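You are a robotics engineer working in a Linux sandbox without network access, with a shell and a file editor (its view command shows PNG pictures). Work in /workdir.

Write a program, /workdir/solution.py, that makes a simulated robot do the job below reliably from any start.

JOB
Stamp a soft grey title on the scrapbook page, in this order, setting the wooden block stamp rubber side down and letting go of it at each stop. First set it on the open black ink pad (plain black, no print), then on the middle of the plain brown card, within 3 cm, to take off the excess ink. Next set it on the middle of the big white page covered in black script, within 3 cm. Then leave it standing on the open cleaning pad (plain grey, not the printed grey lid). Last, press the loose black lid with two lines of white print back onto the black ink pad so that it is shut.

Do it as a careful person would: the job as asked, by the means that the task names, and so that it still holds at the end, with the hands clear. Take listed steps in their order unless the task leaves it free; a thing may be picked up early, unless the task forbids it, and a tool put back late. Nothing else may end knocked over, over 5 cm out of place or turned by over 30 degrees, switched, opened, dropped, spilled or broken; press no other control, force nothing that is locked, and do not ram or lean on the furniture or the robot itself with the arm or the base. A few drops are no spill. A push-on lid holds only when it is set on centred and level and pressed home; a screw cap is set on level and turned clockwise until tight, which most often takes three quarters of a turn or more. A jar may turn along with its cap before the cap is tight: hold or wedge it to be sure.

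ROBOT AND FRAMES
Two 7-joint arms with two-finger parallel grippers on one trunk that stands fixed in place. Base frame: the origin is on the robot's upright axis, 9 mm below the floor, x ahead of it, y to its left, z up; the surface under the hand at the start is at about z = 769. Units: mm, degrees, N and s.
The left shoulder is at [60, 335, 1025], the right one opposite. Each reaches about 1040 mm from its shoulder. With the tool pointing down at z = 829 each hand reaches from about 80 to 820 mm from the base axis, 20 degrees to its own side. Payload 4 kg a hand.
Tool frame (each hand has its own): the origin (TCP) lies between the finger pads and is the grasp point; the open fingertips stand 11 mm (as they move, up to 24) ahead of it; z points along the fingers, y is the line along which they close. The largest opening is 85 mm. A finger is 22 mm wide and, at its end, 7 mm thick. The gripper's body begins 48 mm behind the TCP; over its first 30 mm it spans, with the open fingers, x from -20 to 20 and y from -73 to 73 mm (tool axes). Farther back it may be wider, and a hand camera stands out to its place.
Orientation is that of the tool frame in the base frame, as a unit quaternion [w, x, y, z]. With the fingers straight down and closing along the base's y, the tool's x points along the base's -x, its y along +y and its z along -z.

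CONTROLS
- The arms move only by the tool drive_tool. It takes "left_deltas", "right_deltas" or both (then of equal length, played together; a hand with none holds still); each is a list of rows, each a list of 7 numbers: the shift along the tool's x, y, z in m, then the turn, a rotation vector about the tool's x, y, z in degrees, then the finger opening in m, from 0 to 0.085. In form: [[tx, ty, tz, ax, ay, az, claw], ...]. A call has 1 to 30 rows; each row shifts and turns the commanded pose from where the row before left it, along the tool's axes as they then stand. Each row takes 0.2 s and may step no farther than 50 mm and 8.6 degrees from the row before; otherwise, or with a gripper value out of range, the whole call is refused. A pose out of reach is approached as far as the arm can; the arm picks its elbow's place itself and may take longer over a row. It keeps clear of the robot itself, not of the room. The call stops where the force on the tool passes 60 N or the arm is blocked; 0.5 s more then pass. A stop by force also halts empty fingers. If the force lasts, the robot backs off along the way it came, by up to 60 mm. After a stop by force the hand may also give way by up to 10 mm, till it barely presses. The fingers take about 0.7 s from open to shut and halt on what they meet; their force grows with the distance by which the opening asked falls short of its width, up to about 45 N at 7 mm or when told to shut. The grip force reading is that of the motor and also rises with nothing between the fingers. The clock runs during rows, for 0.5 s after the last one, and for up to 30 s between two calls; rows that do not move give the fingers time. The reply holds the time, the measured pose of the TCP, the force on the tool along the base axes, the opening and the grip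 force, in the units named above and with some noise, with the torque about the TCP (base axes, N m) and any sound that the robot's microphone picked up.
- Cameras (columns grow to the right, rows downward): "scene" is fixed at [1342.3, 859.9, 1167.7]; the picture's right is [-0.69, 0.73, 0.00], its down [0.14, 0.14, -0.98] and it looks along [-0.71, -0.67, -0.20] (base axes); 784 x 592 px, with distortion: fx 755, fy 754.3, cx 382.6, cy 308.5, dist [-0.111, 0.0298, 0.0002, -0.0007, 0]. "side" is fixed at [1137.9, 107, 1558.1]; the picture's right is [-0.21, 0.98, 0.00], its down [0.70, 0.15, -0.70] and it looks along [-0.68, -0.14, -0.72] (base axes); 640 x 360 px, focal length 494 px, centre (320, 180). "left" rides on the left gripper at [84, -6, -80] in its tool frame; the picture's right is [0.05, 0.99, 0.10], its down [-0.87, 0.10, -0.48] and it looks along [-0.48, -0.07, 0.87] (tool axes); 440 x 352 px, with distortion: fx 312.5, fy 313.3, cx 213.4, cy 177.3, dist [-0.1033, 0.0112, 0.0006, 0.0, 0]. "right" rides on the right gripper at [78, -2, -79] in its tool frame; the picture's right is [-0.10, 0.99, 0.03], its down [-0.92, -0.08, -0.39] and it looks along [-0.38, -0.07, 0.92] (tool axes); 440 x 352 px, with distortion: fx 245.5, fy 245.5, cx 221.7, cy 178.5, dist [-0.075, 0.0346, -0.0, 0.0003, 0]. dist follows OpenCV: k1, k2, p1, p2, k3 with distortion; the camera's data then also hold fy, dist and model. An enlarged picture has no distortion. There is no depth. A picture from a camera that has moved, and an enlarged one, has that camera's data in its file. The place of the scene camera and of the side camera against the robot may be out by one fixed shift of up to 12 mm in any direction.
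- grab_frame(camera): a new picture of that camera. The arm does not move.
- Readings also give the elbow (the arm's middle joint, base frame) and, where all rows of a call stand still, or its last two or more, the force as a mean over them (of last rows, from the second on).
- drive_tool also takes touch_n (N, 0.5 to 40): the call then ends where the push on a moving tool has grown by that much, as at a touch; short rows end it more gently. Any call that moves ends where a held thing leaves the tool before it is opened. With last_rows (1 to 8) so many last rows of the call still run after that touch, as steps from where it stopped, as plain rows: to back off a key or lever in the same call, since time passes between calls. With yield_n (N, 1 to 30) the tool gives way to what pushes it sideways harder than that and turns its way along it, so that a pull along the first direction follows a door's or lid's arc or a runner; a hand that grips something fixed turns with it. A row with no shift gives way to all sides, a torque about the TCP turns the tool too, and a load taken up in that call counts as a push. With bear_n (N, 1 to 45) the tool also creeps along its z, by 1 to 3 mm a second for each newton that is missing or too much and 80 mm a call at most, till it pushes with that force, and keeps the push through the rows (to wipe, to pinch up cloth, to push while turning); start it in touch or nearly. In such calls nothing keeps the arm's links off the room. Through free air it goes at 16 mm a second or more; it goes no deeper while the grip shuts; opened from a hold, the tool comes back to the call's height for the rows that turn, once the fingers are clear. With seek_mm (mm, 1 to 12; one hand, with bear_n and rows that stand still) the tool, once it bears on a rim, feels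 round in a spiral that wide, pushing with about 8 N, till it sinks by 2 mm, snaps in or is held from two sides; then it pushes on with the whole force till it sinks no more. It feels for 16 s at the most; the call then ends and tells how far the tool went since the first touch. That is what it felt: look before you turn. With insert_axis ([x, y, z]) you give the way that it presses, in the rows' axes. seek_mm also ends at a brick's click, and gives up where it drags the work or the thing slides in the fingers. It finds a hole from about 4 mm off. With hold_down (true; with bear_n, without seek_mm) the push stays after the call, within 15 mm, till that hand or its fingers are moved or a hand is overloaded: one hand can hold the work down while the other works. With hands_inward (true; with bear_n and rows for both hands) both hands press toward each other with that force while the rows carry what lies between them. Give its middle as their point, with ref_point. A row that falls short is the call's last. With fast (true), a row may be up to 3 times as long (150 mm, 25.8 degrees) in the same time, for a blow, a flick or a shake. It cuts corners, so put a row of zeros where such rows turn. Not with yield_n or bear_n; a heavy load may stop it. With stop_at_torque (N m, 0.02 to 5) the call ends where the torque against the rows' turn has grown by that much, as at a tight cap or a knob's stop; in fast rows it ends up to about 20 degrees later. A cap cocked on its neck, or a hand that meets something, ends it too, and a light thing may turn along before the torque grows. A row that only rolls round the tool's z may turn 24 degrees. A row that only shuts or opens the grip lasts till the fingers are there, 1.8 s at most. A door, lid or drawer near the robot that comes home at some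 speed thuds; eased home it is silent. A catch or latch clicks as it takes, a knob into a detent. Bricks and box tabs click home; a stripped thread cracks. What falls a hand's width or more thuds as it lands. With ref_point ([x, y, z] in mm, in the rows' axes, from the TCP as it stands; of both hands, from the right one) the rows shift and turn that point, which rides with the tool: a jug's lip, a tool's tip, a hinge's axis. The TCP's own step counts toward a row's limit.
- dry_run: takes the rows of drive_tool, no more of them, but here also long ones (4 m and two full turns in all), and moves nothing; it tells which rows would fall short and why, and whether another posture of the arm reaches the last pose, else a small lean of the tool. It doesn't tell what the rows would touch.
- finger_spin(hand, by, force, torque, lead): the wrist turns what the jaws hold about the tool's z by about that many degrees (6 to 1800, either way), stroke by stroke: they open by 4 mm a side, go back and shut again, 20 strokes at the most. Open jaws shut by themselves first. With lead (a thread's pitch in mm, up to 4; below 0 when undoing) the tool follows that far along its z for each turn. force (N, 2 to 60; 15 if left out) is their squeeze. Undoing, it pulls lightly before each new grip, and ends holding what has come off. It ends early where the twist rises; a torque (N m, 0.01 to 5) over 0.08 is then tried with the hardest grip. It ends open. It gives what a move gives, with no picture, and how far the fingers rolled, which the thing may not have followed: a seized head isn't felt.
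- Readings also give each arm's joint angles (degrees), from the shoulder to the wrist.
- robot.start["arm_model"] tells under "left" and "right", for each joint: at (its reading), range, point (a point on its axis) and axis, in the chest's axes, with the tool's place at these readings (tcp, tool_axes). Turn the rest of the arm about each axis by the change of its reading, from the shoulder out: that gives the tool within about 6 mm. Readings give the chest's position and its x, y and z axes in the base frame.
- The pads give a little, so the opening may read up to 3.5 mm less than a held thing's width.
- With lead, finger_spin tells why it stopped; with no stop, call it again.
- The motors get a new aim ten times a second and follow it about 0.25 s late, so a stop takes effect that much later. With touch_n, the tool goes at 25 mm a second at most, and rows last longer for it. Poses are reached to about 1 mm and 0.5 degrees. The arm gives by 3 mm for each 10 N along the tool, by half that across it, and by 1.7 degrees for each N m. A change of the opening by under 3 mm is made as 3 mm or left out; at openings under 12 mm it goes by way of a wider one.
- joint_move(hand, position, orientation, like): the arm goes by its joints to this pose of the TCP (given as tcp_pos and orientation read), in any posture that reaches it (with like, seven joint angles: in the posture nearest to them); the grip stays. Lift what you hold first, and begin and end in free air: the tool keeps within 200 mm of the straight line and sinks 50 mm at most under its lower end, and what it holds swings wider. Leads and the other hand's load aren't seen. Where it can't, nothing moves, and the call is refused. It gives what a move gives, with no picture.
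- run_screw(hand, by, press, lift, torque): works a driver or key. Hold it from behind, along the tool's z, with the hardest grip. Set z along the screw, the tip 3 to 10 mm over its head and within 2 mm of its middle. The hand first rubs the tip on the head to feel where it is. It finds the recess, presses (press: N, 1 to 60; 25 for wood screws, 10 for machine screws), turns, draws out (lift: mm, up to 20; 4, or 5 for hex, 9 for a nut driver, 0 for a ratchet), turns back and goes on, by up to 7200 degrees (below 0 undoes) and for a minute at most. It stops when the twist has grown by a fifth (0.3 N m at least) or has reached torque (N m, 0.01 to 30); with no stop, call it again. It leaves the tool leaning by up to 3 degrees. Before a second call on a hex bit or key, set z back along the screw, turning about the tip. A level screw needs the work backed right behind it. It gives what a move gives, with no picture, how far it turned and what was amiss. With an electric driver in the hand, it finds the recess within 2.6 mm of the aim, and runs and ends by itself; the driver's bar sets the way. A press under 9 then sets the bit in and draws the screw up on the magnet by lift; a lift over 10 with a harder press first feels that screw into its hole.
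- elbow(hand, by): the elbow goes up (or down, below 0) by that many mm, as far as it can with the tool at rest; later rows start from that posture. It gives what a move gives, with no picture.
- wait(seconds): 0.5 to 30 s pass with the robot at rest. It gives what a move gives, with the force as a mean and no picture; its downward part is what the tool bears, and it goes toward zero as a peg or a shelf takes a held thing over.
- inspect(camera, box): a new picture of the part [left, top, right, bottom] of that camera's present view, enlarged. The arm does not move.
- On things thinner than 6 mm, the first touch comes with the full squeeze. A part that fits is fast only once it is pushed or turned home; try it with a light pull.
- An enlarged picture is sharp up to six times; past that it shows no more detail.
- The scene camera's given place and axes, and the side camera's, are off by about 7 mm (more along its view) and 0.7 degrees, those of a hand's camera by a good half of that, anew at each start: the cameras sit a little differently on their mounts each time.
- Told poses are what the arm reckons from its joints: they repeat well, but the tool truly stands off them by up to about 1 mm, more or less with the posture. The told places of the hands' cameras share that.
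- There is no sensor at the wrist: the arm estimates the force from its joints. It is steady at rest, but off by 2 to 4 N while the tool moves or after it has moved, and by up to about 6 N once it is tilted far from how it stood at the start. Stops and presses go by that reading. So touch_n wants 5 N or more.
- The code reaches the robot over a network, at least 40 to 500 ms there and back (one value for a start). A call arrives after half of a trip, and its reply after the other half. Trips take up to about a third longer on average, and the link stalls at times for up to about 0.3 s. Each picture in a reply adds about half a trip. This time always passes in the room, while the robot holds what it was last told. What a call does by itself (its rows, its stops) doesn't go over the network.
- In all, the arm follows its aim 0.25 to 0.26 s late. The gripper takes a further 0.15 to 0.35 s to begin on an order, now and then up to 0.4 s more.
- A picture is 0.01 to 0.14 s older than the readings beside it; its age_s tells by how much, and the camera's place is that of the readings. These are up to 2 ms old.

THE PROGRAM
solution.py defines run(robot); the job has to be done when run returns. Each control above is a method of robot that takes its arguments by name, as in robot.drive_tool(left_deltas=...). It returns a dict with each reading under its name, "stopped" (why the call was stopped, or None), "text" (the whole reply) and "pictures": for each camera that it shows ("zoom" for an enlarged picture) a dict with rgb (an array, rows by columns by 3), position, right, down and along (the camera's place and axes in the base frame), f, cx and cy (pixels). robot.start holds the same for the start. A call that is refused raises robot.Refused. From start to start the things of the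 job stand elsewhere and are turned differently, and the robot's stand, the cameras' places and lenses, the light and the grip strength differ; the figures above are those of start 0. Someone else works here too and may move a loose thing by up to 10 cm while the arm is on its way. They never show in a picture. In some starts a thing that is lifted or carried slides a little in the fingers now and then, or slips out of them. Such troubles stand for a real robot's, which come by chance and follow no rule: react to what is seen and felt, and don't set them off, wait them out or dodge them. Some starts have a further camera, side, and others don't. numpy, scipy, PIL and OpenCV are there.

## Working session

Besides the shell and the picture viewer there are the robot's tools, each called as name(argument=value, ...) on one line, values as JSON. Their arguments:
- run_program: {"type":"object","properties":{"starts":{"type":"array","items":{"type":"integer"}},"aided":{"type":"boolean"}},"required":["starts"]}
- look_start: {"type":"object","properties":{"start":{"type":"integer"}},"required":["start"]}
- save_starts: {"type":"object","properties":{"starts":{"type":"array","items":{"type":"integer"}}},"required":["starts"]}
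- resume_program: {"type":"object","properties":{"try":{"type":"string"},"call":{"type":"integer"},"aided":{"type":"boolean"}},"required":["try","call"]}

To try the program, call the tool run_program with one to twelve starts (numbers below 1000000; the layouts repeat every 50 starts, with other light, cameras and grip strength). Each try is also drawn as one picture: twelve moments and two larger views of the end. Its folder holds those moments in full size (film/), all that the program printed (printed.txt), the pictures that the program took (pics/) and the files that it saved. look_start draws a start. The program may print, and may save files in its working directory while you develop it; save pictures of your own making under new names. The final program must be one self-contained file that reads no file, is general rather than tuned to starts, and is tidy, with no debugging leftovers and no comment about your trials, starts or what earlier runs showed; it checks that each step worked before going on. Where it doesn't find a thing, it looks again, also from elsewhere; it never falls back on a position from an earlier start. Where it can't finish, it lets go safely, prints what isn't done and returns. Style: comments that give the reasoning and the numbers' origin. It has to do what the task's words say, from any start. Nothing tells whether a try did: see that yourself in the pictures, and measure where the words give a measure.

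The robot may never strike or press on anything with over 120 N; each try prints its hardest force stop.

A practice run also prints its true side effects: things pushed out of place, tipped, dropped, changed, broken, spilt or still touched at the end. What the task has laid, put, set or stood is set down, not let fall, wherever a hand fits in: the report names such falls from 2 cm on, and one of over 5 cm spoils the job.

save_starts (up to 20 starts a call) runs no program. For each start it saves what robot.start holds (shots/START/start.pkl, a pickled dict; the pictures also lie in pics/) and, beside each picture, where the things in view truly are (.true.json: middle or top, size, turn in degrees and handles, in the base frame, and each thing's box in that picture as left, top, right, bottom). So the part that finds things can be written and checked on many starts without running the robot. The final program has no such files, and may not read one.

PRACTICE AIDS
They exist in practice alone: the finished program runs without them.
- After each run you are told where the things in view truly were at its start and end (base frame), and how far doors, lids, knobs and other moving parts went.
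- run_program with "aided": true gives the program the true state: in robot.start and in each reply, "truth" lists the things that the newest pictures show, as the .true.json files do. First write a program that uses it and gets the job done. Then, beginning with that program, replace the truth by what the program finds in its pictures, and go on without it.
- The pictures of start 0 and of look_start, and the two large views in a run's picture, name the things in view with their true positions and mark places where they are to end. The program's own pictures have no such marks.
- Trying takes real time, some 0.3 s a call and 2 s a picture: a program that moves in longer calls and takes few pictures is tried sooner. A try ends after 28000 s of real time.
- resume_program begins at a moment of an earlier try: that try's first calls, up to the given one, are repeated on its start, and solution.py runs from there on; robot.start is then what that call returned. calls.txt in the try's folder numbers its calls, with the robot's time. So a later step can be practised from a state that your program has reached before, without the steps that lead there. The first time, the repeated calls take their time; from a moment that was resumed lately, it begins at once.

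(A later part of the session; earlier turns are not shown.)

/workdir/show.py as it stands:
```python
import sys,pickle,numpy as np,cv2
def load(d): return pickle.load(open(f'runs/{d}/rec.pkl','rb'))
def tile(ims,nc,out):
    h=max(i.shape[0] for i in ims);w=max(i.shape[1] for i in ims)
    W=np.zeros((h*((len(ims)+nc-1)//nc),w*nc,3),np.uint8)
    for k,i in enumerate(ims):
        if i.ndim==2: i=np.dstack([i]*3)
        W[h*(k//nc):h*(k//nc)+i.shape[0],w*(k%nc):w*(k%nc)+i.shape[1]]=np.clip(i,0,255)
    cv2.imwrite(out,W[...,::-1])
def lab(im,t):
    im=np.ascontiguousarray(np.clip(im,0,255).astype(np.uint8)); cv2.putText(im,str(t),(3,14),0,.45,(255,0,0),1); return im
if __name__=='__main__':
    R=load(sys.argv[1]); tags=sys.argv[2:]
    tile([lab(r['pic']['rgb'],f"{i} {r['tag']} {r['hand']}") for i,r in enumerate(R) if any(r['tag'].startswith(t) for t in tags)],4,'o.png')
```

run_program(starts=[13,14,28,33], aided=true)

```text
start 13: the program ran to its end; ended at 349 s after 240 calls; force stops 0; side effects: none; picture: runs/016_start13/film.png
truly, at the start (base frame, mm): road trip stamp middle [610.0, -76.0, 774.0], turned 117.0 degrees; black ink pad middle [718.0, -99.0, 767.0], turned -120.0 degrees; kraft card middle [583.0, -517.0, 761.0], its own corners [[532.0, -481.0, 761.0], [534.0, -557.0, 761.0], [635.0, -554.0, 761.0], [633.0, -478.0, 761.0]], 100% lying open; script scrapbook page middle [658.0, -301.0, 761.0], its own corners [[509.0, -145.0, 761.0], [503.0, -450.0, 761.0], [808.0, -456.0, 761.0], [814.0, -151.0, 761.0]], 100% lying open; stamp cleaning pad middle [887.0, -254.0, 767.0], turned -176.0 degrees; glue stick cap middle [618.0, 258.0, 841.0], turned -141.0 degrees; mint card middle [539.0, 104.0, 761.0], its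 own corners [[488.0, 141.0, 761.0], [490.0, 65.0, 761.0], [591.0, 67.0, 761.0], [589.0, 143.0, 761.0]], 100% lying open; ink dauber middle [494.0, 270.0, 789.0], turned -91.0 degrees; glue stick middle [618.0, 258.0, 802.0], turned -141.0 degrees; paper burnisher middle [530.0, 2.0, 764.0], turned 12.0 degrees; embossing crank middle [725.0, 288.0, 884.0], turned to 0.0 degrees (shut 0.0, open 1440.0); pink dotted paper middle [703.0, 119.0, 762.0], its own corners [[621.0, 189.0, 762.0], [633.0, 37.0, 762.0], [785.0, 49.0, 762.0], [773.0, 201.0, 762.0]], 100% lying open; green sprig paper middle [709.0, 127.0, 762.0], its own corners [[633.0, 203.0, 762.0], [632.0, 51.0, 762.0], [785.0, 50.0, 762.0], [786.0, 202.0, 762.0]], 100% lying open; yellow check paper middle [715.0, 134.0, 761.0], its own corners [[647.0, 218.0, 761.0], [632.0, 66.0, 761.0], [784.0, 51.0, 761.0], [798.0, 203.0, 761.0]], 100% lying open; embossing folder's lid middle [629.0, 403.0, 799.0], turned to -0.0 degrees (shut 0.0, open 110.0); embossing folder middle [632.0, 403.0, 794.0], slid to 0.0 (shut 0.0, open 200.0)
truly, at the end (base frame, mm): road trip stamp middle [888.0, -255.0, 786.0], turned 5.0 degrees; black ink pad middle [721.0, -99.0, 767.0], turned -121.0 degrees; kraft card middle [583.0, -517.0, 761.0], its own corners [[532.0, -480.0, 761.0], [534.0, -557.0, 761.0], [635.0, -554.0, 761.0], [633.0, -478.0, 761.0]], 100% lying open; script scrapbook page middle [658.0, -301.0, 761.0], its own corners [[509.0, -145.0, 761.0], [503.0, -450.0, 761.0], [808.0, -456.0, 761.0], [814.0, -151.0, 761.0]], 100% lying open; stamp cleaning pad middle [887.0, -254.0, 767.0], turned -176.0 degrees; narrow paper strip middle [526.0, -671.0, 773.0], its own corners [[478.0, -657.0, 772.0], [476.0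, -665.0, 772.0], [574.0, -685.0, 774.0], [576.0, -677.0, 774.0]], 100% lying open; floral die cut middle [536.0, -674.0, 775.0], its own corners [[530.0, -652.0, 775.0], [523.0, -693.0, 774.0], [542.0, -696.0, 775.0], [549.0, -655.0, 775.0]], 100% lying open; yellow honeycomb tag middle [564.0, -666.0, 774.0], its own corners [[561.0, -649.0, 774.0], [553.0, -682.0, 775.0], [570.0, -684.0, 775.0], [571.0, -650.0, 774.0]], 100% lying open; black paper pennant middle [513.0, -687.0, 774.0], its own corners [[517.0, -674.0, 774.0], [504.0, -689.0, 774.0], [518.0, -694.0, 774.0], [517.0, -674.0, 774.0]], 100% lying open; sage flowered scrap middle [490.0, -682.0, 772.0], its own corners [[473.0, -664.0, 771.0], [470.0, -696.0, 771.0], [506.0, -700.0, 773.0], [509.0, -668.0, 773.0]], 100% lying open; embossing folder's lid middle [629.0, 403.0, 799.0], turned to -0.0 degrees (shut 0.0, open 110.0); long white offcut middle [402.0, -609.0, 759.0], its own corners [[395.0, -530.0, 759.0], [400.0, -688.0, 759.0], [409.0, -688.0, 759.0], [404.0, -530.0, 759.0]], 100% lying open; embossing folder middle [632.0, 403.0, 794.0], slid to 0.0 (shut 0.0, open 200.0); orange paper strip middle [558.0, -694.0, 775.0], its own corners [[512.0, -684.0, 776.0], [511.0, -695.0, 775.0], [605.0, -703.0, 775.0], [606.0, -692.0, 775.0]], 100% lying open; cream paper strip middle [619.0, -663.0, 773.0], its own corners [[543.0, -650.0, 773.0], [542.0, -667.0, 773.0], [694.0, -677.0, 773.0], [695.0, -660.0, 773.0]], 100% lying open; white square card middle [542.0, -713.0, 774.0], its own corners [[509.0, -670.0, 773.0], [500.0, -746.0, 773.0], [575.0, -755.0, 774.0], [585.0, -680.0, 774.0]], 100% lying open
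truly, parts that move: embossing crank turns from 0 (shut) to 1440 (open) degrees: 0 at the start, 0 to 0 on the way, 0 at the end; embossing folder's lid turns from 0 (shut) to 110 (open) degrees: -0 at the start, -0 to -0 on the way, -0 at the end; embossing folder slides from 0 (shut) to 200 (open) mm: 0 at the start, 0 to 0 on the way, 0 at the end; paper pad's cover turns from 0 (shut) to 180 (open) degrees: -0 at the start, -0 to -0 on the way, -0 at the end; album cover turns from 0 (shut) to 180 (open) degrees: -0 at the start, -0 to -0 on the way, -0 at the end

start 14: the program ran to its end; ended at 527 s after 312 calls; force stops 0; side effects: none; picture: runs/016_start14/film.png
truly, at the start (base frame, mm): road trip stamp middle [917.0, -16.0, 782.0], turned 71.0 degrees; black ink pad middle [778.0, 40.0, 775.0], turned -149.0 degrees; kraft card middle [929.0, 458.0, 769.0], its own corners [[979.0, 419.0, 769.0], [981.0, 495.0, 769.0], [879.0, 498.0, 769.0], [878.0, 421.0, 769.0]], 100% lying open; script scrapbook page middle [844.0, 246.0, 769.0], its own corners [[986.0, 83.0, 769.0], [1006.0, 387.0, 769.0], [702.0, 408.0, 769.0], [682.0, 104.0, 769.0]], 100% lying open; stamp cleaning pad middle [417.0, 96.0, 775.0], turned -51.0 degrees; stamp cleaning pad lid middle [479.0, 218.0, 773.0], turned 37.0 degrees; teal ink pad lid middle [559.0, 119.0, 780.0], turned 86.0 degrees; teal ink pad middle [559.0, 119.0, 775.0], turned 86.0 degrees; paper pad's cover middle [590.0, -154.0, 775.0], turned to -0.0 degrees (shut 0.0, open 180.0); stylus middle [488.0, 341.0, 773.0], turned 51.0 degrees; teal dotted pad sheet middle [589.0, -154.0, 773.0], its own corners [[659.0, -235.0, 773.0], [670.0, -83.0, 773.0], [520.0, -72.0, 773.0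], [509.0, -224.0, 774.0]], 100% lying open; blue check pad sheet middle [589.0, -154.0, 772.0], its own corners [[659.0, -235.0, 772.0], [670.0, -83.0, 772.0], [520.0, -72.0, 773.0], [509.0, -224.0, 773.0]], 100% lying open; paper pad middle [588.0, -153.0, 772.0], turned 86.0 degrees; yellow leaf pad sheet middle [589.0, -154.0, 772.0], its own corners [[659.0, -235.0, 772.0], [670.0, -83.0, 772.0], [520.0, -72.0, 772.0], [509.0, -224.0, 772.0]], 100% lying open; brown sprig pad sheet middle [589.0, -154.0, 772.0], its own corners [[659.0, -235.0, 772.0], [670.0, -83.0, 772.0], [520.0, -72.0, 772.0], [509.0, -224.0, 772.0]], 100% lying open; coral striped pad sheet middle [589.0, -154.0, 771.0], its own corners [[659.0, -235.0, 771.0], [670.0, -83.0, 771.0], [520.0, -72.0, 771.0], [509.0, -224.0, 771.0]], 100% lying open
truly, at the end (base frame, mm): road trip stamp middle [416.0, 95.0, 794.0], turned 120.0 degrees; black ink pad middle [792.0, 38.0, 775.0], turned -149.0 degrees; kraft card middle [929.0, 458.0, 769.0], its own corners [[979.0, 419.0, 769.0], [981.0, 495.0, 769.0], [880.0, 498.0, 769.0], [878.0, 422.0, 769.0]], 100% lying open; script scrapbook page middle [844.0, 246.0, 769.0], its own corners [[986.0, 83.0, 769.0], [1006.0, 387.0, 769.0], [702.0, 408.0, 769.0], [682.0, 104.0, 769.0]], 100% lying open; stamp cleaning pad middle [417.0, 96.0, 775.0], turned -51.0 degrees; eraser middle [620.0, 519.0, 775.0], turned 93.0 degrees; button box lid middle [656.0, 708.0, 843.0], turned 93.0 degrees; pencil middle [563.0, 381.0, 772.0], turned 81.0 degrees; punch lever middle [493.0, -316.0, 806.0], turned to -0.0 degrees (shut 0.0, open 12.0); stylus middle [488.0, 341.0, 773.0], turned 51.0 degrees; button box middle [656.0, 708.0, 808.0], turned 93.0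 degrees; journaling pen middle [622.0, 357.0, 773.0], turned 93.0 degrees; embossing crank middle [766.0, -364.0, 892.0], turned to 0.0 degrees (shut 0.0, open 1440.0); embossing machine middle [746.0, -468.0, 826.0], turned 79.0 degrees; tag punch middle [498.0, -322.0, 784.0], turned 39.0 degrees; coffee mug middle [780.0, 553.0, 816.0], turned 82.0 degrees
truly, parts that move: paper pad's cover turns from 0 (shut) to 180 (open) degrees: -0 at the start, -0 to -0 on the way, -0 at the end; punch lever turns from 0 (shut) to 12 (open) degrees: -0 at the start, -0 to -0 on the way, -0 at the end; embossing crank turns from 0 (shut) to 1440 (open) degrees: 0 at the start, 0 to 0 on the way, 0 at the end; embossing folder's lid turns from 0 (shut) to 110 (open) degrees: -0 at the start, -0 to -0 on the way, -0 at the end; embossing folder slides from 0 (shut) to 200 (open) mm: 0 at the start, 0 to 0 on the way, 0 at the end; album cover turns from 0 (shut) to 180 (open) degrees: -0 at the start, -0 to -0 on the way, -0 at the end
black lid onto ink pad: it didn't go home; looking again
black lid onto ink pad: it didn't go home; looking again
black lid onto ink pad: it didn't go home; looking again

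start 28: the program ran to its end; ended at 372 s after 188 calls; force stops 0; side effects: stamp trip tipped; picture: runs/016_start28/film.png
truly, at the start (base frame, mm): road trip stamp middle [547.0, -39.0, 767.0], turned -18.0 degrees; black ink pad middle [729.0, 58.0, 760.0], turned 109.0 degrees; kraft card middle [645.0, -454.0, 755.0], its own corners [[589.0, -424.0, 755.0], [601.0, -499.0, 755.0], [701.0, -483.0, 755.0], [689.0, -408.0, 755.0]], 100% lying open; script scrapbook page middle [691.0, -229.0, 755.0], its own corners [[522.0, -95.0, 755.0], [557.0, -398.0, 755.0], [860.0, -363.0, 755.0], [825.0, -61.0, 754.0]], 100% lying open; stamp cleaning pad middle [854.0, -72.0, 761.0], turned -25.0 degrees; glue stick cap middle [613.0, 331.0, 834.0], turned -87.0 degrees; ink dauber middle [452.0, 315.0, 782.0], turned -84.0 degrees; embossing crank middle [664.0, 355.0, 877.0], turned to 0.0 degrees (shut 0.0, open 1440.0); glue stick middle [613.0, 331.0, 795.0], turned -87.0 degrees; mint card middle [519.0, 156.0, 755.0], its own corners [[463.0, 186.0, 755.0], [475.0, 111.0, 755.0], [576.0, 127.0, 755.0], [564.0, 202.0, 755.0]], 100% lying open; embossing folder's lid middle [537.0, 434.0, 792.0], turned to -0.0 degrees (shut 0.0, open 110.0); embossing folder middle [540.0, 435.0, 787.0], slid to 0.0 (shut 0.0, open 200.0); pink dotted paper middle [680.0, 193.0, 755.0], its own corners [[589.0, 251.0, 755.0], [621.0, 102.0, 755.0], [770.0, 134.0, 755.0], [738.0, 283.0, 755.0]], 100% lying open; green sprig paper middle [685.0, 201.0, 755.0], its own corners [[600.0, 267.0, 755.0], [618.0, 116.0, 755.0], [770.0, 135.0, 755.0], [751.0, 286.0, 755.0]], 100% lying open; yellow check paper middle [690.0, 210.0, 755.0], its own corners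 [[611.0, 283.0, 755.0], [616.0, 131.0, 755.0], [769.0, 136.0, 755.0], [763.0, 289.0, 755.0]], 100% lying open; embossing machine middle [641.0, 458.0, 811.0], turned -77.0 degrees
truly, at the end (base frame, mm): road trip stamp middle [545.0, -45.0, 766.0], turned -45.0 degrees; black ink pad middle [729.0, 58.0, 760.0], turned 109.0 degrees; kraft card middle [645.0, -454.0, 755.0], its own corners [[589.0, -424.0, 755.0], [601.0, -499.0, 755.0], [701.0, -483.0, 755.0], [689.0, -408.0, 755.0]], 100% lying open; script scrapbook page middle [691.0, -229.0, 755.0], its own corners [[522.0, -95.0, 755.0], [557.0, -398.0, 755.0], [860.0, -363.0, 755.0], [825.0, -61.0, 754.0]], 100% lying open; stamp cleaning pad middle [854.0, -72.0, 761.0], turned -25.0 degrees; embossing folder's lid middle [537.0, 434.0, 792.0], turned to -0.0 degrees (shut 0.0, open 110.0); embossing folder middle [540.0, 435.0, 787.0], slid to 0.0 (shut 0.0, open 200.0); embossing crank middle [664.0, 355.0, 877.0], turned to 0.0 degrees (shut 0.0, open 1440.0); long white offcut middle [478.0, -568.0, 753.0], its own corners [[460.0, -491.0, 753.0], [486.0, -647.0, 753.0], [495.0, -646.0, 753.0], [469.0, -490.0, 753.0]], 100% lying open; sage flowered scrap middle [574.0, -629.0, 765.0], its own corners [[556.0, -614.0, 765.0], [556.0, -646.0, 765.0], [592.0, -645.0, 766.0], [592.0, -613.0, 766.0]], 100% lying open; embossing machine middle [641.0, 458.0, 811.0], turned -77.0 degrees; black paper pennant middle [577.0, -645.0, 767.0], its own corners [[578.0, -631.0, 767.0], [569.0, -649.0, 767.0], [583.0, -650.0, 767.0], [578.0, -631.0, 767.0]], 100% lying open; black paper pennant middle [597.0, -632.0, 768.0], its own corners [[601.0, -618.0, 768.0], [589.0, -634.0, 767.0], [603.0, -638.0, 768.0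], [601.0, -618.0, 768.0]], 100% lying open; narrow paper strip middle [609.0, -614.0, 767.0], its own corners [[559.0, -606.0, 766.0], [558.0, -614.0, 765.0], [658.0, -621.0, 767.0], [659.0, -613.0, 767.0]], 100% lying open; floral die cut middle [619.0, -615.0, 768.0], its own corners [[610.0, -594.0, 768.0], [609.0, -636.0, 768.0], [628.0, -636.0, 768.0], [629.0, -595.0, 768.0]], 100% lying open; glue stick cap middle [613.0, 331.0, 834.0], turned -87.0 degrees
truly, parts that move: embossing crank turns from 0 (shut) to 1440 (open) degrees: 0 at the start, 0 to 0 on the way, 0 at the end; embossing folder's lid turns from 0 (shut) to 110 (open) degrees: -0 at the start, -0 to -0 on the way, -0 at the end; embossing folder slides from 0 (shut) to 200 (open) mm: 0 at the start, 0 to 0 on the way, 0 at the end; paper pad's cover turns from 0 (shut) to 180 (open) degrees: -0 at the start, -0 to -0 on the way, -0 at the end; punch lever turns from 0 (shut) to 12 (open) degrees: -0 at the start, -0 to -0 on the way, -0 at the end; album cover turns from 0 (shut) to 180 (open) degrees: -0 at the start, -0 to -0 on the way, -0 at the end
stamp onto ink pad: it slipped out of the fingers; looking again
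Stopped: the stamp wasn't found. Not done: setting the stamp on the ink pad; setting the stamp on the brown card; setting the stamp on the page; setting the stamp on the cleaning pad; shutting the ink pad; checking that the stamp still stands on the cleaning pad.

start 33: the program ran to its end; ended at 620 s after 354 calls; force stops 0; side effects: none; picture: runs/016_start33/film.png
truly, at the start (base frame, mm): road trip stamp middle [635.0, -9.0, 771.0], turned -58.0 degrees; black ink pad middle [704.0, 37.0, 764.0], turned -56.0 degrees; kraft card middle [657.0, -436.0, 758.0], its own corners [[601.0, -407.0, 758.0], [613.0, -482.0, 758.0], [713.0, -466.0, 758.0], [701.0, -391.0, 758.0]], 100% lying open; script scrapbook page middle [702.0, -212.0, 758.0], its own corners [[533.0, -78.0, 758.0], [569.0, -381.0, 758.0], [871.0, -345.0, 758.0], [836.0, -43.0, 758.0]], 100% lying open; stamp cleaning pad middle [875.0, -312.0, 764.0], turned 52.0 degrees; glue stick cap middle [555.0, 332.0, 837.0], turned -58.0 degrees; glue stick middle [555.0, 332.0, 798.0], turned -58.0 degrees; ink dauber middle [462.0, 332.0, 786.0], turned -84.0 degrees; mint card middle [530.0, 173.0, 758.0], its own corners [[473.0, 203.0, 758.0], [486.0, 128.0, 758.0], [586.0, 144.0, 758.0], [574.0, 219.0, 758.0]], 100% lying open; paper burnisher middle [522.0, 71.0, 761.0], turned 21.0 degrees; embossing crank middle [718.0, 419.0, 881.0], turned to 0.0 degrees (shut 0.0, open 1440.0); pink dotted paper middle [690.0, 210.0, 759.0], its own corners [[599.0, 268.0, 759.0], [631.0, 119.0, 759.0], [780.0, 152.0, 759.0], [748.0, 301.0, 759.0]], 100% lying open; green sprig paper middle [695.0, 219.0, 758.0], its own corners [[609.0, 285.0, 758.0], [629.0, 133.0, 758.0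], [780.0, 153.0, 758.0], [761.0, 304.0, 758.0]], 100% lying open; yellow check paper middle [700.0, 227.0, 758.0], its own corners [[621.0, 300.0, 758.0], [627.0, 148.0, 758.0], [779.0, 154.0, 758.0], [773.0, 306.0, 758.0]], 100% lying open; embossing folder's lid middle [604.0, 516.0, 796.0], turned to -0.0 degrees (shut 0.0, open 110.0); long white offcut middle [490.0, -552.0, 756.0], its own corners [[472.0, -474.0, 756.0], [499.0, -630.0, 756.0], [508.0, -629.0, 756.0], [481.0, -473.0, 756.0]], 100% lying open
truly, at the end (base frame, mm): road trip stamp middle [875.0, -312.0, 783.0], turned 32.0 degrees; black ink pad middle [707.0, 35.0, 764.0], turned -55.0 degrees; kraft card middle [657.0, -436.0, 758.0], its own corners [[601.0, -407.0, 758.0], [613.0, -482.0, 758.0], [713.0, -466.0, 758.0], [701.0, -391.0, 758.0]], 100% lying open; script scrapbook page middle [702.0, -212.0, 758.0], its own corners [[533.0, -78.0, 758.0], [569.0, -381.0, 758.0], [871.0, -345.0, 758.0], [836.0, -43.0, 758.0]], 100% lying open; stamp cleaning pad middle [875.0, -312.0, 764.0], turned 52.0 degrees; embossing folder's lid middle [604.0, 516.0, 796.0], turned to -0.0 degrees (shut 0.0, open 110.0); embossing folder middle [608.0, 517.0, 791.0], slid to 0.0 (shut 0.0, open 200.0); long white offcut middle [490.0, -552.0, 756.0], its own corners [[472.0, -474.0, 756.0], [499.0, -630.0, 756.0], [508.0, -629.0, 756.0], [481.0, -473.0, 756.0]], 100% lying open; embossing crank middle [718.0, 419.0, 881.0], turned to 0.0 degrees (shut 0.0, open 1440.0); glue stick cap middle [555.0, 332.0, 837.0], turned -58.0 degrees; sage flowered scrap middle [586.0, -613.0, 769.0], its own corners [[568.0, -597.0, 768.0], [569.0, -629.0, 768.0], [605.0, -628.0, 770.0], [604.0, -596.0, 769.0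]], 100% lying open; black paper pennant middle [610.0, -615.0, 771.0], its own corners [[613.0, -601.0, 771.0], [602.0, -618.0, 771.0], [616.0, -621.0, 771.0], [613.0, -601.0, 771.0]], 100% lying open; narrow paper strip middle [621.0, -596.0, 770.0], its own corners [[571.0, -589.0, 769.0], [571.0, -597.0, 769.0], [671.0, -604.0, 770.0], [671.0, -595.0, 771.0]], 100% lying open; floral die cut middle [632.0, -598.0, 772.0], its own corners [[622.0, -577.0, 772.0], [622.0, -619.0, 771.0], [641.0, -619.0, 772.0], [642.0, -577.0, 772.0]], 100% lying open; black paper pennant middle [627.0, -617.0, 772.0], its own corners [[629.0, -603.0, 772.0], [619.0, -620.0, 772.0], [633.0, -622.0, 772.0], [629.0, -603.0, 772.0]], 100% lying open; kraft paper strip middle [604.0, -650.0, 772.0], its own corners [[596.0, -613.0, 772.0], [599.0, -688.0, 771.0], [611.0, -687.0, 771.0], [608.0, -612.0, 772.0]], 100% lying open
truly, parts that move: embossing crank turns from 0 (shut) to 1440 (open) degrees: 0 at the start, 0 to 0 on the way, 0 at the end; embossing folder's lid turns from 0 (shut) to 110 (open) degrees: -0 at the start, -0 to -0 on the way, -0 at the end; embossing folder slides from 0 (shut) to 200 (open) mm: 0 at the start, 0 to 0 on the way, 0 at the end; paper pad's cover turns from 0 (shut) to 180 (open) degrees: -0 at the start, -0 to -0 on the way, -0 at the end; punch lever turns from 0 (shut) to 12 (open) degrees: -0 at the start, -0 to -0 on the way, -0 at the end
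stamp onto brown card: it slipped out of the fingers; looking again
```

```bash
cd /workdir && cat > sm.sh <<'E'
# summary of a run's log
grep -E "^(CALIB|SEE|PLAN|PRINT|LID_GAP|CPU|SEARCH_PAGE)" runs/$1/log.txt | sed -E 's/\[[^]]*\] \(\(/(/; s/[()]//g; s/ +/ /g; s/SEE (.*) False (#[0-9]+).*/SEE \1 False \2/' | cut -c1-${2:-110}
E
cat > lg.sh <<'E'
sed -n "$2p" runs/$1/log.txt | sed -E 's/ q \[[^]]*\]//; s/ +/ /g; s/\((left|right) hand\)//' | cut -c1-${3:-150}
E
sh sm.sh 016_start33; grep -n "PRINT\|LID_GAP" runs/016_start14/log.txt runs/016_start28/log.txt | cut -c1-100
```

```text
CALIBRATE left True [ 5.66 2.22 3.94 -0.11 -0.11 0.3 ] 758.3 true 758.0
CALIBRATE right True [ 3.71 2.94 -6.08 -0.07 -0.15 -0.34] 757.2 true 758.0
SEARCH_PAGE [ 704.51 -209.99 757.21] ERR [ 2.51 2.01 -0.79] yaw 0.0 tilt 0.0/None
SEE brown card True #27 9.3, 0.0, 0.0 ERR [ 0.56 -0.03 -0.79] yaw 0.0 tilt 0.0/None
SEE cleaning pad True #29 51.7, 12.0, 0.0 ERR [ 0.01 0.47 -0.79] yaw -0.3 tilt 0.0/0
SEE black lid False #31
SEE black lid False #33
SEE black lid False #35
SEE black lid False #37
SEE black lid False #39
SEE black lid False #41
SEE black lid False #42
SEE black lid False #43
SEE black lid False #44
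SEE black lid False #54
SEE black lid False #56
SEE black lid False #58
SEE black lid False #60
SEE black lid False #62
SEE black lid False #64
SEE black lid False #65
SEE black lid False #67
SEE black lid False #68
SEE black lid True #79 96.3, 8.0, 0.0 ERR [-2.4 0.67 0.31] yaw 0.3 tilt 0.0/0
SEE ink pad True #81 124.6, 12.0, 0.0 ERR [-0.22 0.5 0.31] yaw 0.6 tilt 0.0/0
SEE stamp True #83 121.5, 26.0, 0.0 ERR [0.77 0.57 0.31] yaw -0.5 tilt 0.0/0
PRINT Done: finding the things.
PLAN stamp>ink pad 0.1 left q2 lean 19
SEE stamp True #85 121.5, 26.0, 0.0 ERR [0.63 0.29 0.31] yaw -0.5 tilt 0.0/0
SEE ink pad True #87 124.5, 12.0, 0.0 ERR [-0.15 0.46 0.31] yaw 0.5 tilt 0.0/0
SEE stamp True #93 124.0, 38.0, 0.0 ERR [0.21 0.2 1.31] yaw 0.0 tilt 0.0/0
PRINT Done: setting the stamp on the ink pad.
PLAN stamp>brown card 2.6 right q3 lean 19
SEE stamp True #95 124.1, 38.0, 0.0 ERR [-0.23 -0.28 0.21] yaw 0.1 tilt 0.0/0
PRINT stamp onto brown card: it slipped out of the fingers; looking again
SEE stamp True #97 116.3, 26.0, 0.0 ERR [ 0.16 -0.02 -0.79] yaw -0.7 tilt 0.0/0
SEE brown card True #99 9.3, 0.0, 0.0 ERR [ 0.3 0.13 -0.79] yaw 0.0 tilt 0.0/None
PLAN stamp>brown card 1.9 right q2 lean 19
SEE stamp True #101 116.3, 26.0, 0.0 ERR [ 0.38 -0.35 -0.79] yaw -0.7 tilt 0.0/0
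SEE brown card True #103 9.3, 0.0, 0.0 ERR [ 0.07 -0.02 -0.79] yaw 0.0 tilt 0.0/None
SEE stamp True #109 149.2, 26.0, 0.0 ERR [ 0.23 0.26 -0.79] yaw 0.2 tilt 0.0/0
SEE brown card True #111 9.3, 0.0, 0.0 ERR [ 0.12 0.09 -0.79] yaw 0.0 tilt 0.0/None
PRINT Done: setting the stamp on the brown card.
PLAN stamp>page 0.1 right q2 lean 19
SEE stamp True #113 149.2, 26.0, 0.0 ERR [-0.05 0.14 -0.79] yaw 0.2 tilt 0.0/0
SEE page True #114 6.0, 0.0, 0.0 ERR [ 2.43 2.02 -0.79] yaw 0.0 tilt 0.0/None
SEE stamp True #120 166.1, 26.0, 0.0 ERR [-0.32 0.01 -0.79] yaw 0.1 tilt 0.0/0
SEE page True #121 6.0, 0.0, 0.0 ERR [ 2.28 2.02 -0.79] yaw 0.0 tilt 0.0/None
PRINT Done: setting the stamp on the page.
PLAN stamp>cleaning pad 1.1 right q2 lean 31
SEE stamp True #123 166.1, 26.0, 0.0 ERR [ 0.02 0.23 -0.79] yaw 0.1 tilt 0.0/0
SEE cleaning pad True #125 51.7, 12.0, 0.0 ERR [ 0.18 0.58 -0.79] yaw -0.3 tilt 0.0/0
SEE stamp True #131 -148.2, 38.0, 0.0 ERR [ 0.76 0.61 -0.79] yaw -0.2 tilt 0.0/0
PRINT Done: setting the stamp on the cleaning pad.
LID_GAP inf
PLAN black lid>ink pad 3.1 left q3 lean 31
SEE black lid True #133 96.3, 8.0, 0.0 ERR [-2.73 0.53 0.31] yaw 0.3 tilt 0.0/0
SEE ink pad True #135 124.6, 12.0, 0.0 ERR [-0.45 -0.44 0.31] yaw 0.6 tilt 0.0/0
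SEE black lid True #141 124.8, 16.7, 0.3 ERR [-2.55 -0.55 1.04] yaw -0.2 tilt 0.3/0
LID_GAP 1.73
SEE black lid True #143 124.8, 15.8, 0.2 ERR [-2.61 -0.62 1.12] yaw -0.2 tilt 0.2/0
LID_GAP 0.81
PRINT Done: shutting the ink pad.
SEE stamp True #145 -148.3, 38.0, 0.0 ERR [ 0.67 0.73 -0.79] yaw -0.3 tilt 0.0/0
PRINT Done: checking that the stamp still stands on the cleaning pad.
CPU 51 pics 146
runs/016_start14/log.txt:65:PRINT Done: finding the things.
runs/016_start14/log.txt:109:PRINT Done: setting the stamp on the ink pad.
runs/016_start14/log.txt:155:PRINT Done: setting the stamp on the brown card.
runs/016_start14/log.txt:199:PRINT Done: setting the stamp on the page.
runs/016_start14/log.txt:242:PRINT Done: setting the stamp on the cleaning pad.
runs/016_start14/log.txt:245:LID_GAP inf
runs/016_start14/log.txt:299:LID_GAP 0.63
runs/016_start14/log.txt:318:LID_GAP 0.61
runs/016_start14/log.txt:319:PRINT black lid onto ink pad: it didn't go home; looking again
runs/016_start14/log.txt:326:LID_GAP 0.83
runs/016_start14/log.txt:327:LID_GAP 0.83
runs/016_start14/log.txt:347:LID_GAP 0.67
runs/016_start14/log.txt:348:PRINT black lid onto ink pad: it didn't go home; looking again
runs/016_start14/log.txt:355:LID_GAP 0.84
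runs/016_start14/log.txt:356:LID_GAP 0.84
runs/016_start14/log.txt:375:LID_GAP 0.82
runs/016_start14/log.txt:376:PRINT black lid onto ink pad: it didn't go home; looking again
runs/016_start14/log.txt:383:LID_GAP 0.90
runs/016_start14/log.txt:384:LID_GAP 0.90
runs/016_start14/log.txt:405:LID_GAP 0.41
runs/016_start14/log.txt:406:PRINT Done: shutting the ink pad.
runs/016_start14/log.txt:413:PRINT Done: checking that the stamp still stands on the cleaning pad.
runs/016_start28/log.txt:60:PRINT Done: finding the things.
runs/016_start28/log.txt:81:PRINT stamp onto ink pad: it slipped out of the fingers; looking again
runs/016_start28/log.txt:197:PRINT Stopped: the stamp wasn't found. Not done: setting the stamp on t
```

```bash
cd /workdir && sh lg.sh 016_start14 246,319 130 | grep -v "SEARCH\|REFINE"; sh lg.sh 016_start14 385,405 130 | grep -v "SEARCH\|REFINE";  sh lg.sh 016_start28 61,90 | grep -v "SEARCH\|REFINE"; python3 rec.py 016_start33 30-35 78 79
```

```text
PLAN black lid>ink pad 1.3 left q3 lean 25
 196 325.2 d left 21 [610.9, 21.1, 898.2] -4 25 F [0.5, -0.1, 2.0] w 85.2 
 197 326.5 d left 3 [610.7, 21.2, 899.7] -4 25 F [0.0, -0.3, 1.7] w 85.2 
SEE black lid True #80 [668.56 15.85 777.42] ((86.0), (8.0), (0.0)) ERR [ 1.56 -0.15 0.42] yaw 0.0 tilt 0.0/0
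 200 330.5 d left 5 [669.1, 15.6, 877.2] -4 25 F [0.0, -0.2, 1.6] w 85.2 
 201 332.6 d left 7 [668.5, 15.0, 802.8] -4 25 F [0.4, -0.8, 3.0] w 85.2 
 202 333.8 d left 3 [669.5, 16.3, 804.0] -4 25 F [0.5, -0.9, 2.3] w 85.2 
 203 335.1 d left 3 [667.9, 15.7, 803.1] -4 25 F [0.2, -0.5, 2.1] w 85.2 
 204 336.4 d left 3 [669.6, 15.6, 803.6] -4 25 F [0.4, -0.7, 2.9] w 85.2 
 205 338.2 d left 6 [668.9, 15.6, 787.5] -4 25 F [1.2, 1.1, 2.3] w 85.2 ['touch_n'] 
 206 340.5 d left 8 [668.6, 16.0, 787.8] -4 25 F [0.6, 1.1, 1.4] w 79.2 ['touch_n'] 
 207 341.6 d left 2 [668.6, 15.9, 787.9] -4 25 F [0.5, 1.0, 1.5] w 79.2 
 208 343.1 d left 4 [669.2, 15.9, 816.2] -4 25 F [0.6, -0.4, 3.4] w 79.2 
 MOVED black ink pad lid [666.0, 16.0, 773.0] 85.0 -> [667.0, 16.0, 802.0] 85.0 1
 209 346.2 d left 12 [747.7, 92.3, 815.9] -59 25 F [0.2, -1.0, 2.4] w 79.2 
 MOVED black ink pad lid [667.0, 16.0, 802.0] 85.0 -> [746.0, 93.0, 801.0] 31.0 0
SPOT #81 [(0.78, [779.0, 41.0, 781.0])]
OUTLINE #82 [-1.01 0.28 0. ] 1.00
SEE ink pad True #82 [778.24 40.35 781.42] ((31.0), (12.0), (0.0)) ERR [0.24 0.35 0.42] yaw 0.0 tilt 0.0/0
OUTLINE #84 [-0.2 1.1 -0. ] -0.15
SEAT_IN_HAND #84 [-5.07 0.24 9.02] d [-0.64 0.17 -0.47] [-0.28 -0.63 0.6 ] ERR [ 0.97 -0.54 0.64] yaw 0.0 tilt 0.1/0
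 214 350.2 d left 7 [774.3, 41.5, 811.5] -59 26 F [-0.4, -1.1, 1.5] w 79.2 
 MOVED black ink pad lid [746.0, 93.0, 801.0] 31.0 -> [773.0, 42.0, 797.0] 31.0 0
OUTLINE #86 [-0.6 1.5 0. ] -0.15
SEAT_IN_HAND #86 [-5.47 0.65 8.95] d [-0.4 0.41 -0.08] [-0.01 -0.03 -0.01] ERR [ 0.27 0.06 -0.01] yaw -0.1 tilt 0.1/0
 217 352.5 d left 3 [775.3, 40.1, 804.6] -59 25 F [-1.6, -2.1, 1.6] w 79.2 
 MOVED black ink pad lid [773.0, 42.0, 797.0] 31.0 -> [774.0, 41.0, 790.0] 31.0 0
 218 355.5 d left 14 [776.1, 40.2, 800.0] -59 25 F [-1.7, -1.6, 3.4] w 79.2 ['touch_n'] stopped in row 12 : the force on the tool 
 MOVED black ink pad lid [774.0, 41.0, 790.0] 31.0 -> [775.0, 41.0, 785.0] 31.0 0
 219 357.0 d left 4 [773.3, 41.5, 802.0] -58 31 F [0.0, -1.0, 4.0] w 79.2 ['touch_n'] 
 MOVED black ink pad lid [775.0, 41.0, 785.0] 31.0 -> [773.0, 41.0, 787.0] 31.0 6
 220 359.1 d left 7 [780.3, 39.1, 801.9] -58 31 F [-0.8, -1.6, 3.9] w 79.2 ['touch_n'] 
 MOVED black ink pad [778.0, 41.0, 775.0] -149.0 -> [781.0, 39.0, 775.0] -149.0 0
 MOVED black ink pad lid [773.0, 41.0, 787.0] 31.0 -> [780.0, 39.0, 787.0] 31.0 7
 221 360.9 d left 6 [782.2, 39.2, 799.2] -59 26 F [0.7, -0.7, 6.8] w 79.2 ['touch_n'] 
 MOVED black ink pad lid [780.0, 39.0, 787.0] 31.0 -> [781.0, 40.0, 785.0] 31.0 1
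 222 363.6 d left 8 [782.9, 40.0, 795.3] -59 25 F [0.3, 0.0, 3.1] w 79.2 ['touch_n'] stopped in row 8 : the force on the tool chan
 MOVED black ink pad [782.0, 39.0, 775.0] -149.0 -> [781.0, 41.0, 775.0] -149.0 0
 MOVED black ink pad lid [781.0, 40.0, 785.0] 31.0 -> [781.0, 41.0, 781.0] 31.0 0
 223 365.1 d left 3 [782.0, 40.2, 795.2] -59 25 F [1.4, -0.5, 2.5] w 85.2 
 224 367.6 d left 9 [781.8, 40.5, 899.6] -59 25 F [0.5, -1.4, 2.7] w 85.2 
 225 369.1 d left 4 [748.2, 88.7, 899.8] -59 25 F [-0.2, -1.6, 2.2] w 85.2 
SEE black lid True #88 [781.82 39.63 785.06] ((31.3), (15.6), (0.5)) ERR [ 1.82 -1.37 1.06] yaw 0.3 tilt 0.5/0
LID_GAP 0.63
 228 374.1 d left 10 [782.1, 40.1, 899.7] -22 20 F [-0.1, 0.5, 2.6] w 0.0 
 229 376.4 d left 8 [781.6, 40.4, 819.0] -22 20 F [-0.6, 0.0, 2.8] w 0.0 
 230 379.9 d left 17 [782.6, 39.8, 812.2] -22 20 F [-0.2, -1.2, 3.7] w 0.0 ['touch_n'] stopped in row 14 : the force on the tool c
 231 381.6 d left 5 [781.7, 39.7, 811.8] -22 20 F [0.6, -1.4, 7.3] w 0.0 
 232 383.3 d left 5 [782.8, 39.3, 811.9] -22 20 F [-2.0, -0.6, 11.3] w 0.0 
 233 385.0 d left 5 [782.7, 39.3, 811.8] -22 21 F [-1.5, -0.6, 14.4] w 0.0 
 234 386.7 d left 5 [782.7, 39.3, 811.7] -22 21 F [-2.3, 0.3, 17.8] w 0.0 
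 235 388.3 d left 5 [782.8, 39.3, 811.6] -22 21 F [-4.6, 1.3, 22.3] w 0.0 
 236 390.0 d left 5 [782.8, 39.3, 811.6] -22 21 F [-5.1, 1.1, 25.8] w 0.0 
 237 391.7 d left 5 [782.8, 39.2, 811.5] -22 21 F [-3.5, 1.2, 28.7] w 0.0 
 238 393.3 d left 5 [782.8, 39.2, 811.5] -22 22 F [-4.4, 1.2, 32.6] w 0.0 
 239 395.5 d left 5 [783.4, 39.1, 812.1] -22 22 F [-1.2, -1.0, 5.4] w 0.0 stopped in row 5 : the arm was blocked; the commanded po
 240 397.9 d left 8 [783.5, 39.1, 897.5] -22 22 F [-0.5, 0.2, 0.8] w 0.0 {'stops so far': 1}
 241 399.4 d left 4 [735.2, 59.1, 899.7] -22 22 F [0.2, -1.5, 0.9] w 85.2 {'stops so far': 1}
SEE black lid True #90 [784.18 37.89 785.03] ((31.3), (15.6), (0.3)) ERR [ 1.18 -1.11 1.03] yaw 0.3 tilt 0.3/0
LID_GAP 0.61
PRINT black lid onto ink pad: it didn't go home; looking again
 289 482.9 d left 6 [790.4, 36.7, 898.9] -22 20 F [-0.1, 1.0, 2.2] w 0.0 {'stops so far': 3}
 290 485.2 d left 8 [789.7, 37.3, 820.0] -22 20 F [0.0, 1.8, 4.8] w 0.0 {'stops so far': 3}
 291 486.5 d left 3 [790.9, 36.6, 819.1] -22 20 F [-0.1, 1.6, 4.3] w 0.0 {'stops so far': 3}
 292 490.3 d left 16 [791.4, 36.3, 812.3] -22 20 F [1.0, 1.1, 5.3] w 0.0 ['touch_n'] stopped in row 16 : the force on the tool cha
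 293 491.9 d left 5 [790.4, 36.9, 812.1] -22 21 F [1.2, 1.5, 8.9] w 0.0 {'stops so far': 3}
 294 493.6 d left 5 [790.5, 36.8, 811.9] -22 21 F [-1.0, 2.3, 13.2] w 0.0 {'stops so far': 3}
 295 495.5 d left 5 [791.0, 36.7, 811.6] -22 20 F [0.3, 1.4, 15.5] w 0.0 {'stops so far': 3}
 296 497.2 d left 5 [791.1, 36.7, 811.6] -22 20 F [-2.4, 2.6, 19.4] w 0.0 {'stops so far': 3}
 297 498.8 d left 5 [791.1, 36.7, 811.5] -22 21 F [-3.3, 3.3, 23.1] w 0.0 {'stops so far': 3}
 298 500.5 d left 5 [791.1, 36.7, 811.5] -22 21 F [-3.4, 2.8, 26.7] w 0.0 {'stops so far': 3}
 299 502.2 d left 5 [791.2, 36.7, 811.4] -22 21 F [-3.8, 3.4, 30.4] w 0.0 {'stops so far': 3}
 300 503.8 d left 5 [791.3, 36.7, 811.4] -22 21 F [-4.5, 3.0, 33.9] w 0.0 {'stops so far': 3}
 301 505.5 d left 5 [791.4, 36.6, 811.3] -22 22 F [-5.9, 4.2, 38.7] w 0.0 {'stops so far': 3}
 302 507.7 d left 5 [792.2, 36.7, 812.1] -22 22 F [0.3, 1.3, 6.7] w 0.0 stopped in row 5 : the arm was blocked; the commanded pose
 303 510.0 d left 8 [792.4, 36.7, 897.5] -22 22 F [0.0, -0.4, 3.3] w 0.0 {'stops so far': 4}
 304 511.5 d left 4 [742.8, 56.2, 899.7] -22 22 F [-0.7, -1.0, 1.9] w 85.2 {'stops so far': 4}
SEE black lid True #102 [792.69 36.71 784.83] ((31.4), (15.4), (0.2)) ERR [ 0.69 -1.29 0.83] yaw 0.4 tilt 0.2/0
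LID_GAP 0.41
PLAN stamp>ink pad 1.3 left q2 lean 19
 79 166.2 d right 19 [501.8, -540.1, 1058.9] 0 15 F [0.2, 1.1, 0.9] w 85.3 
 80 171.4 d left 22 [505.9, -21.3, 885.6] -18 19 F [0.3, 1.6, 2.4] w 85.3 
 81 172.8 d left 3 [506.6, -21.8, 884.7] -18 19 F [-0.4, -0.2, 1.8] w 85.3 
SEE stamp True #38 [545.68 -38.88 780.91] ((161.6), (26.0), (0.0)) ERR [-1.32 0.12 0.91] yaw -0.4 tilt 0.0/0
 84 176.2 d left 4 [541.3, -36.7, 877.1] -18 19 F [-0.2, 0.8, 2.1] w 46.4 
 85 178.3 d left 6 [540.1, -37.5, 821.6] -19 19 F [-1.6, 0.1, 1.6] w 46.4 
 86 179.7 d left 3 [541.5, -37.3, 820.6] -18 19 F [-0.7, 0.7, 0.8] w 46.4 
 87 182.9 d left 12 [541.5, -37.7, 786.6] -18 19 F [0.3, 1.0, 1.5] w 46.4 ['touch_n'] 
 88 184.5 d left 3 [541.5, -37.6, 786.6] -18 19 F [0.2, 1.0, 1.5] w 32.4 
 89 187.3 d left 8 [541.4, -38.1, 789.8] -18 19 F [0.8, 0.9, 1.2] w 24.0 ['touch_n'] 
 MOVED road trip stamp [547.0, -39.0, 767.0] -18.0 -> [547.0, -40.0, 770.0] -18.0 0
 90 188.5 d left 2 [541.4, -38.0, 789.7] -18 19 F [0.9, 1.0, 1.3] w 24.0 
 91 190.2 d left 4 [541.6, -37.6, 818.0] -18 19 F [-1.8, 0.7, 1.5] w 24.0 
 MOVED road trip stamp [547.0, -39.0, 770.0] -18.0 -> [547.0, -39.0, 799.0] -18.0 0
 92 192.0 d left 14 [581.9, 4.6, 818.3] -30 19 F [-0.8, 1.0, 1.3] w 15.9 stopped in row 5 : the held thing left the tool; the comman 
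 MOVED road trip stamp [547.0, -39.0, 799.0] -18.0 -> [545.0, -45.0, 766.0] -45.0 90
PRINT stamp onto ink pad: it slipped out of the fingers; looking again
 93 193.8 d left 3 [582.0, 4.5, 818.4] -30 19 F [-0.8, 1.0, 1.2] w 38.1 
 94 196.0 d left 7 [581.9, 3.9, 885.0] -30 19 F [-1.0, 0.6, 1.6] w 38.1 
 95 198.7 d left 9 [581.8, 4.6, 984.7] -30 19 F [0.0, 0.9, 1.4] w 84.8 
 96 200.5 d left 5 [496.8, 2.3, 984.8] -38 25 F [-0.7, 1.4, 2.0] w 84.8 
SEE stamp False #40 [545.68 -38.88 780.91] ((161.6), (26.0), (0.0)) ERR [0.68 6.12 1.91] yaw 26.6 tilt 0.0/90
 99 204.1 d left 5 [564.0, 26.6, 985.1] -32 25 F [-0.3, 0.0, 1.5] w 84.8 
```

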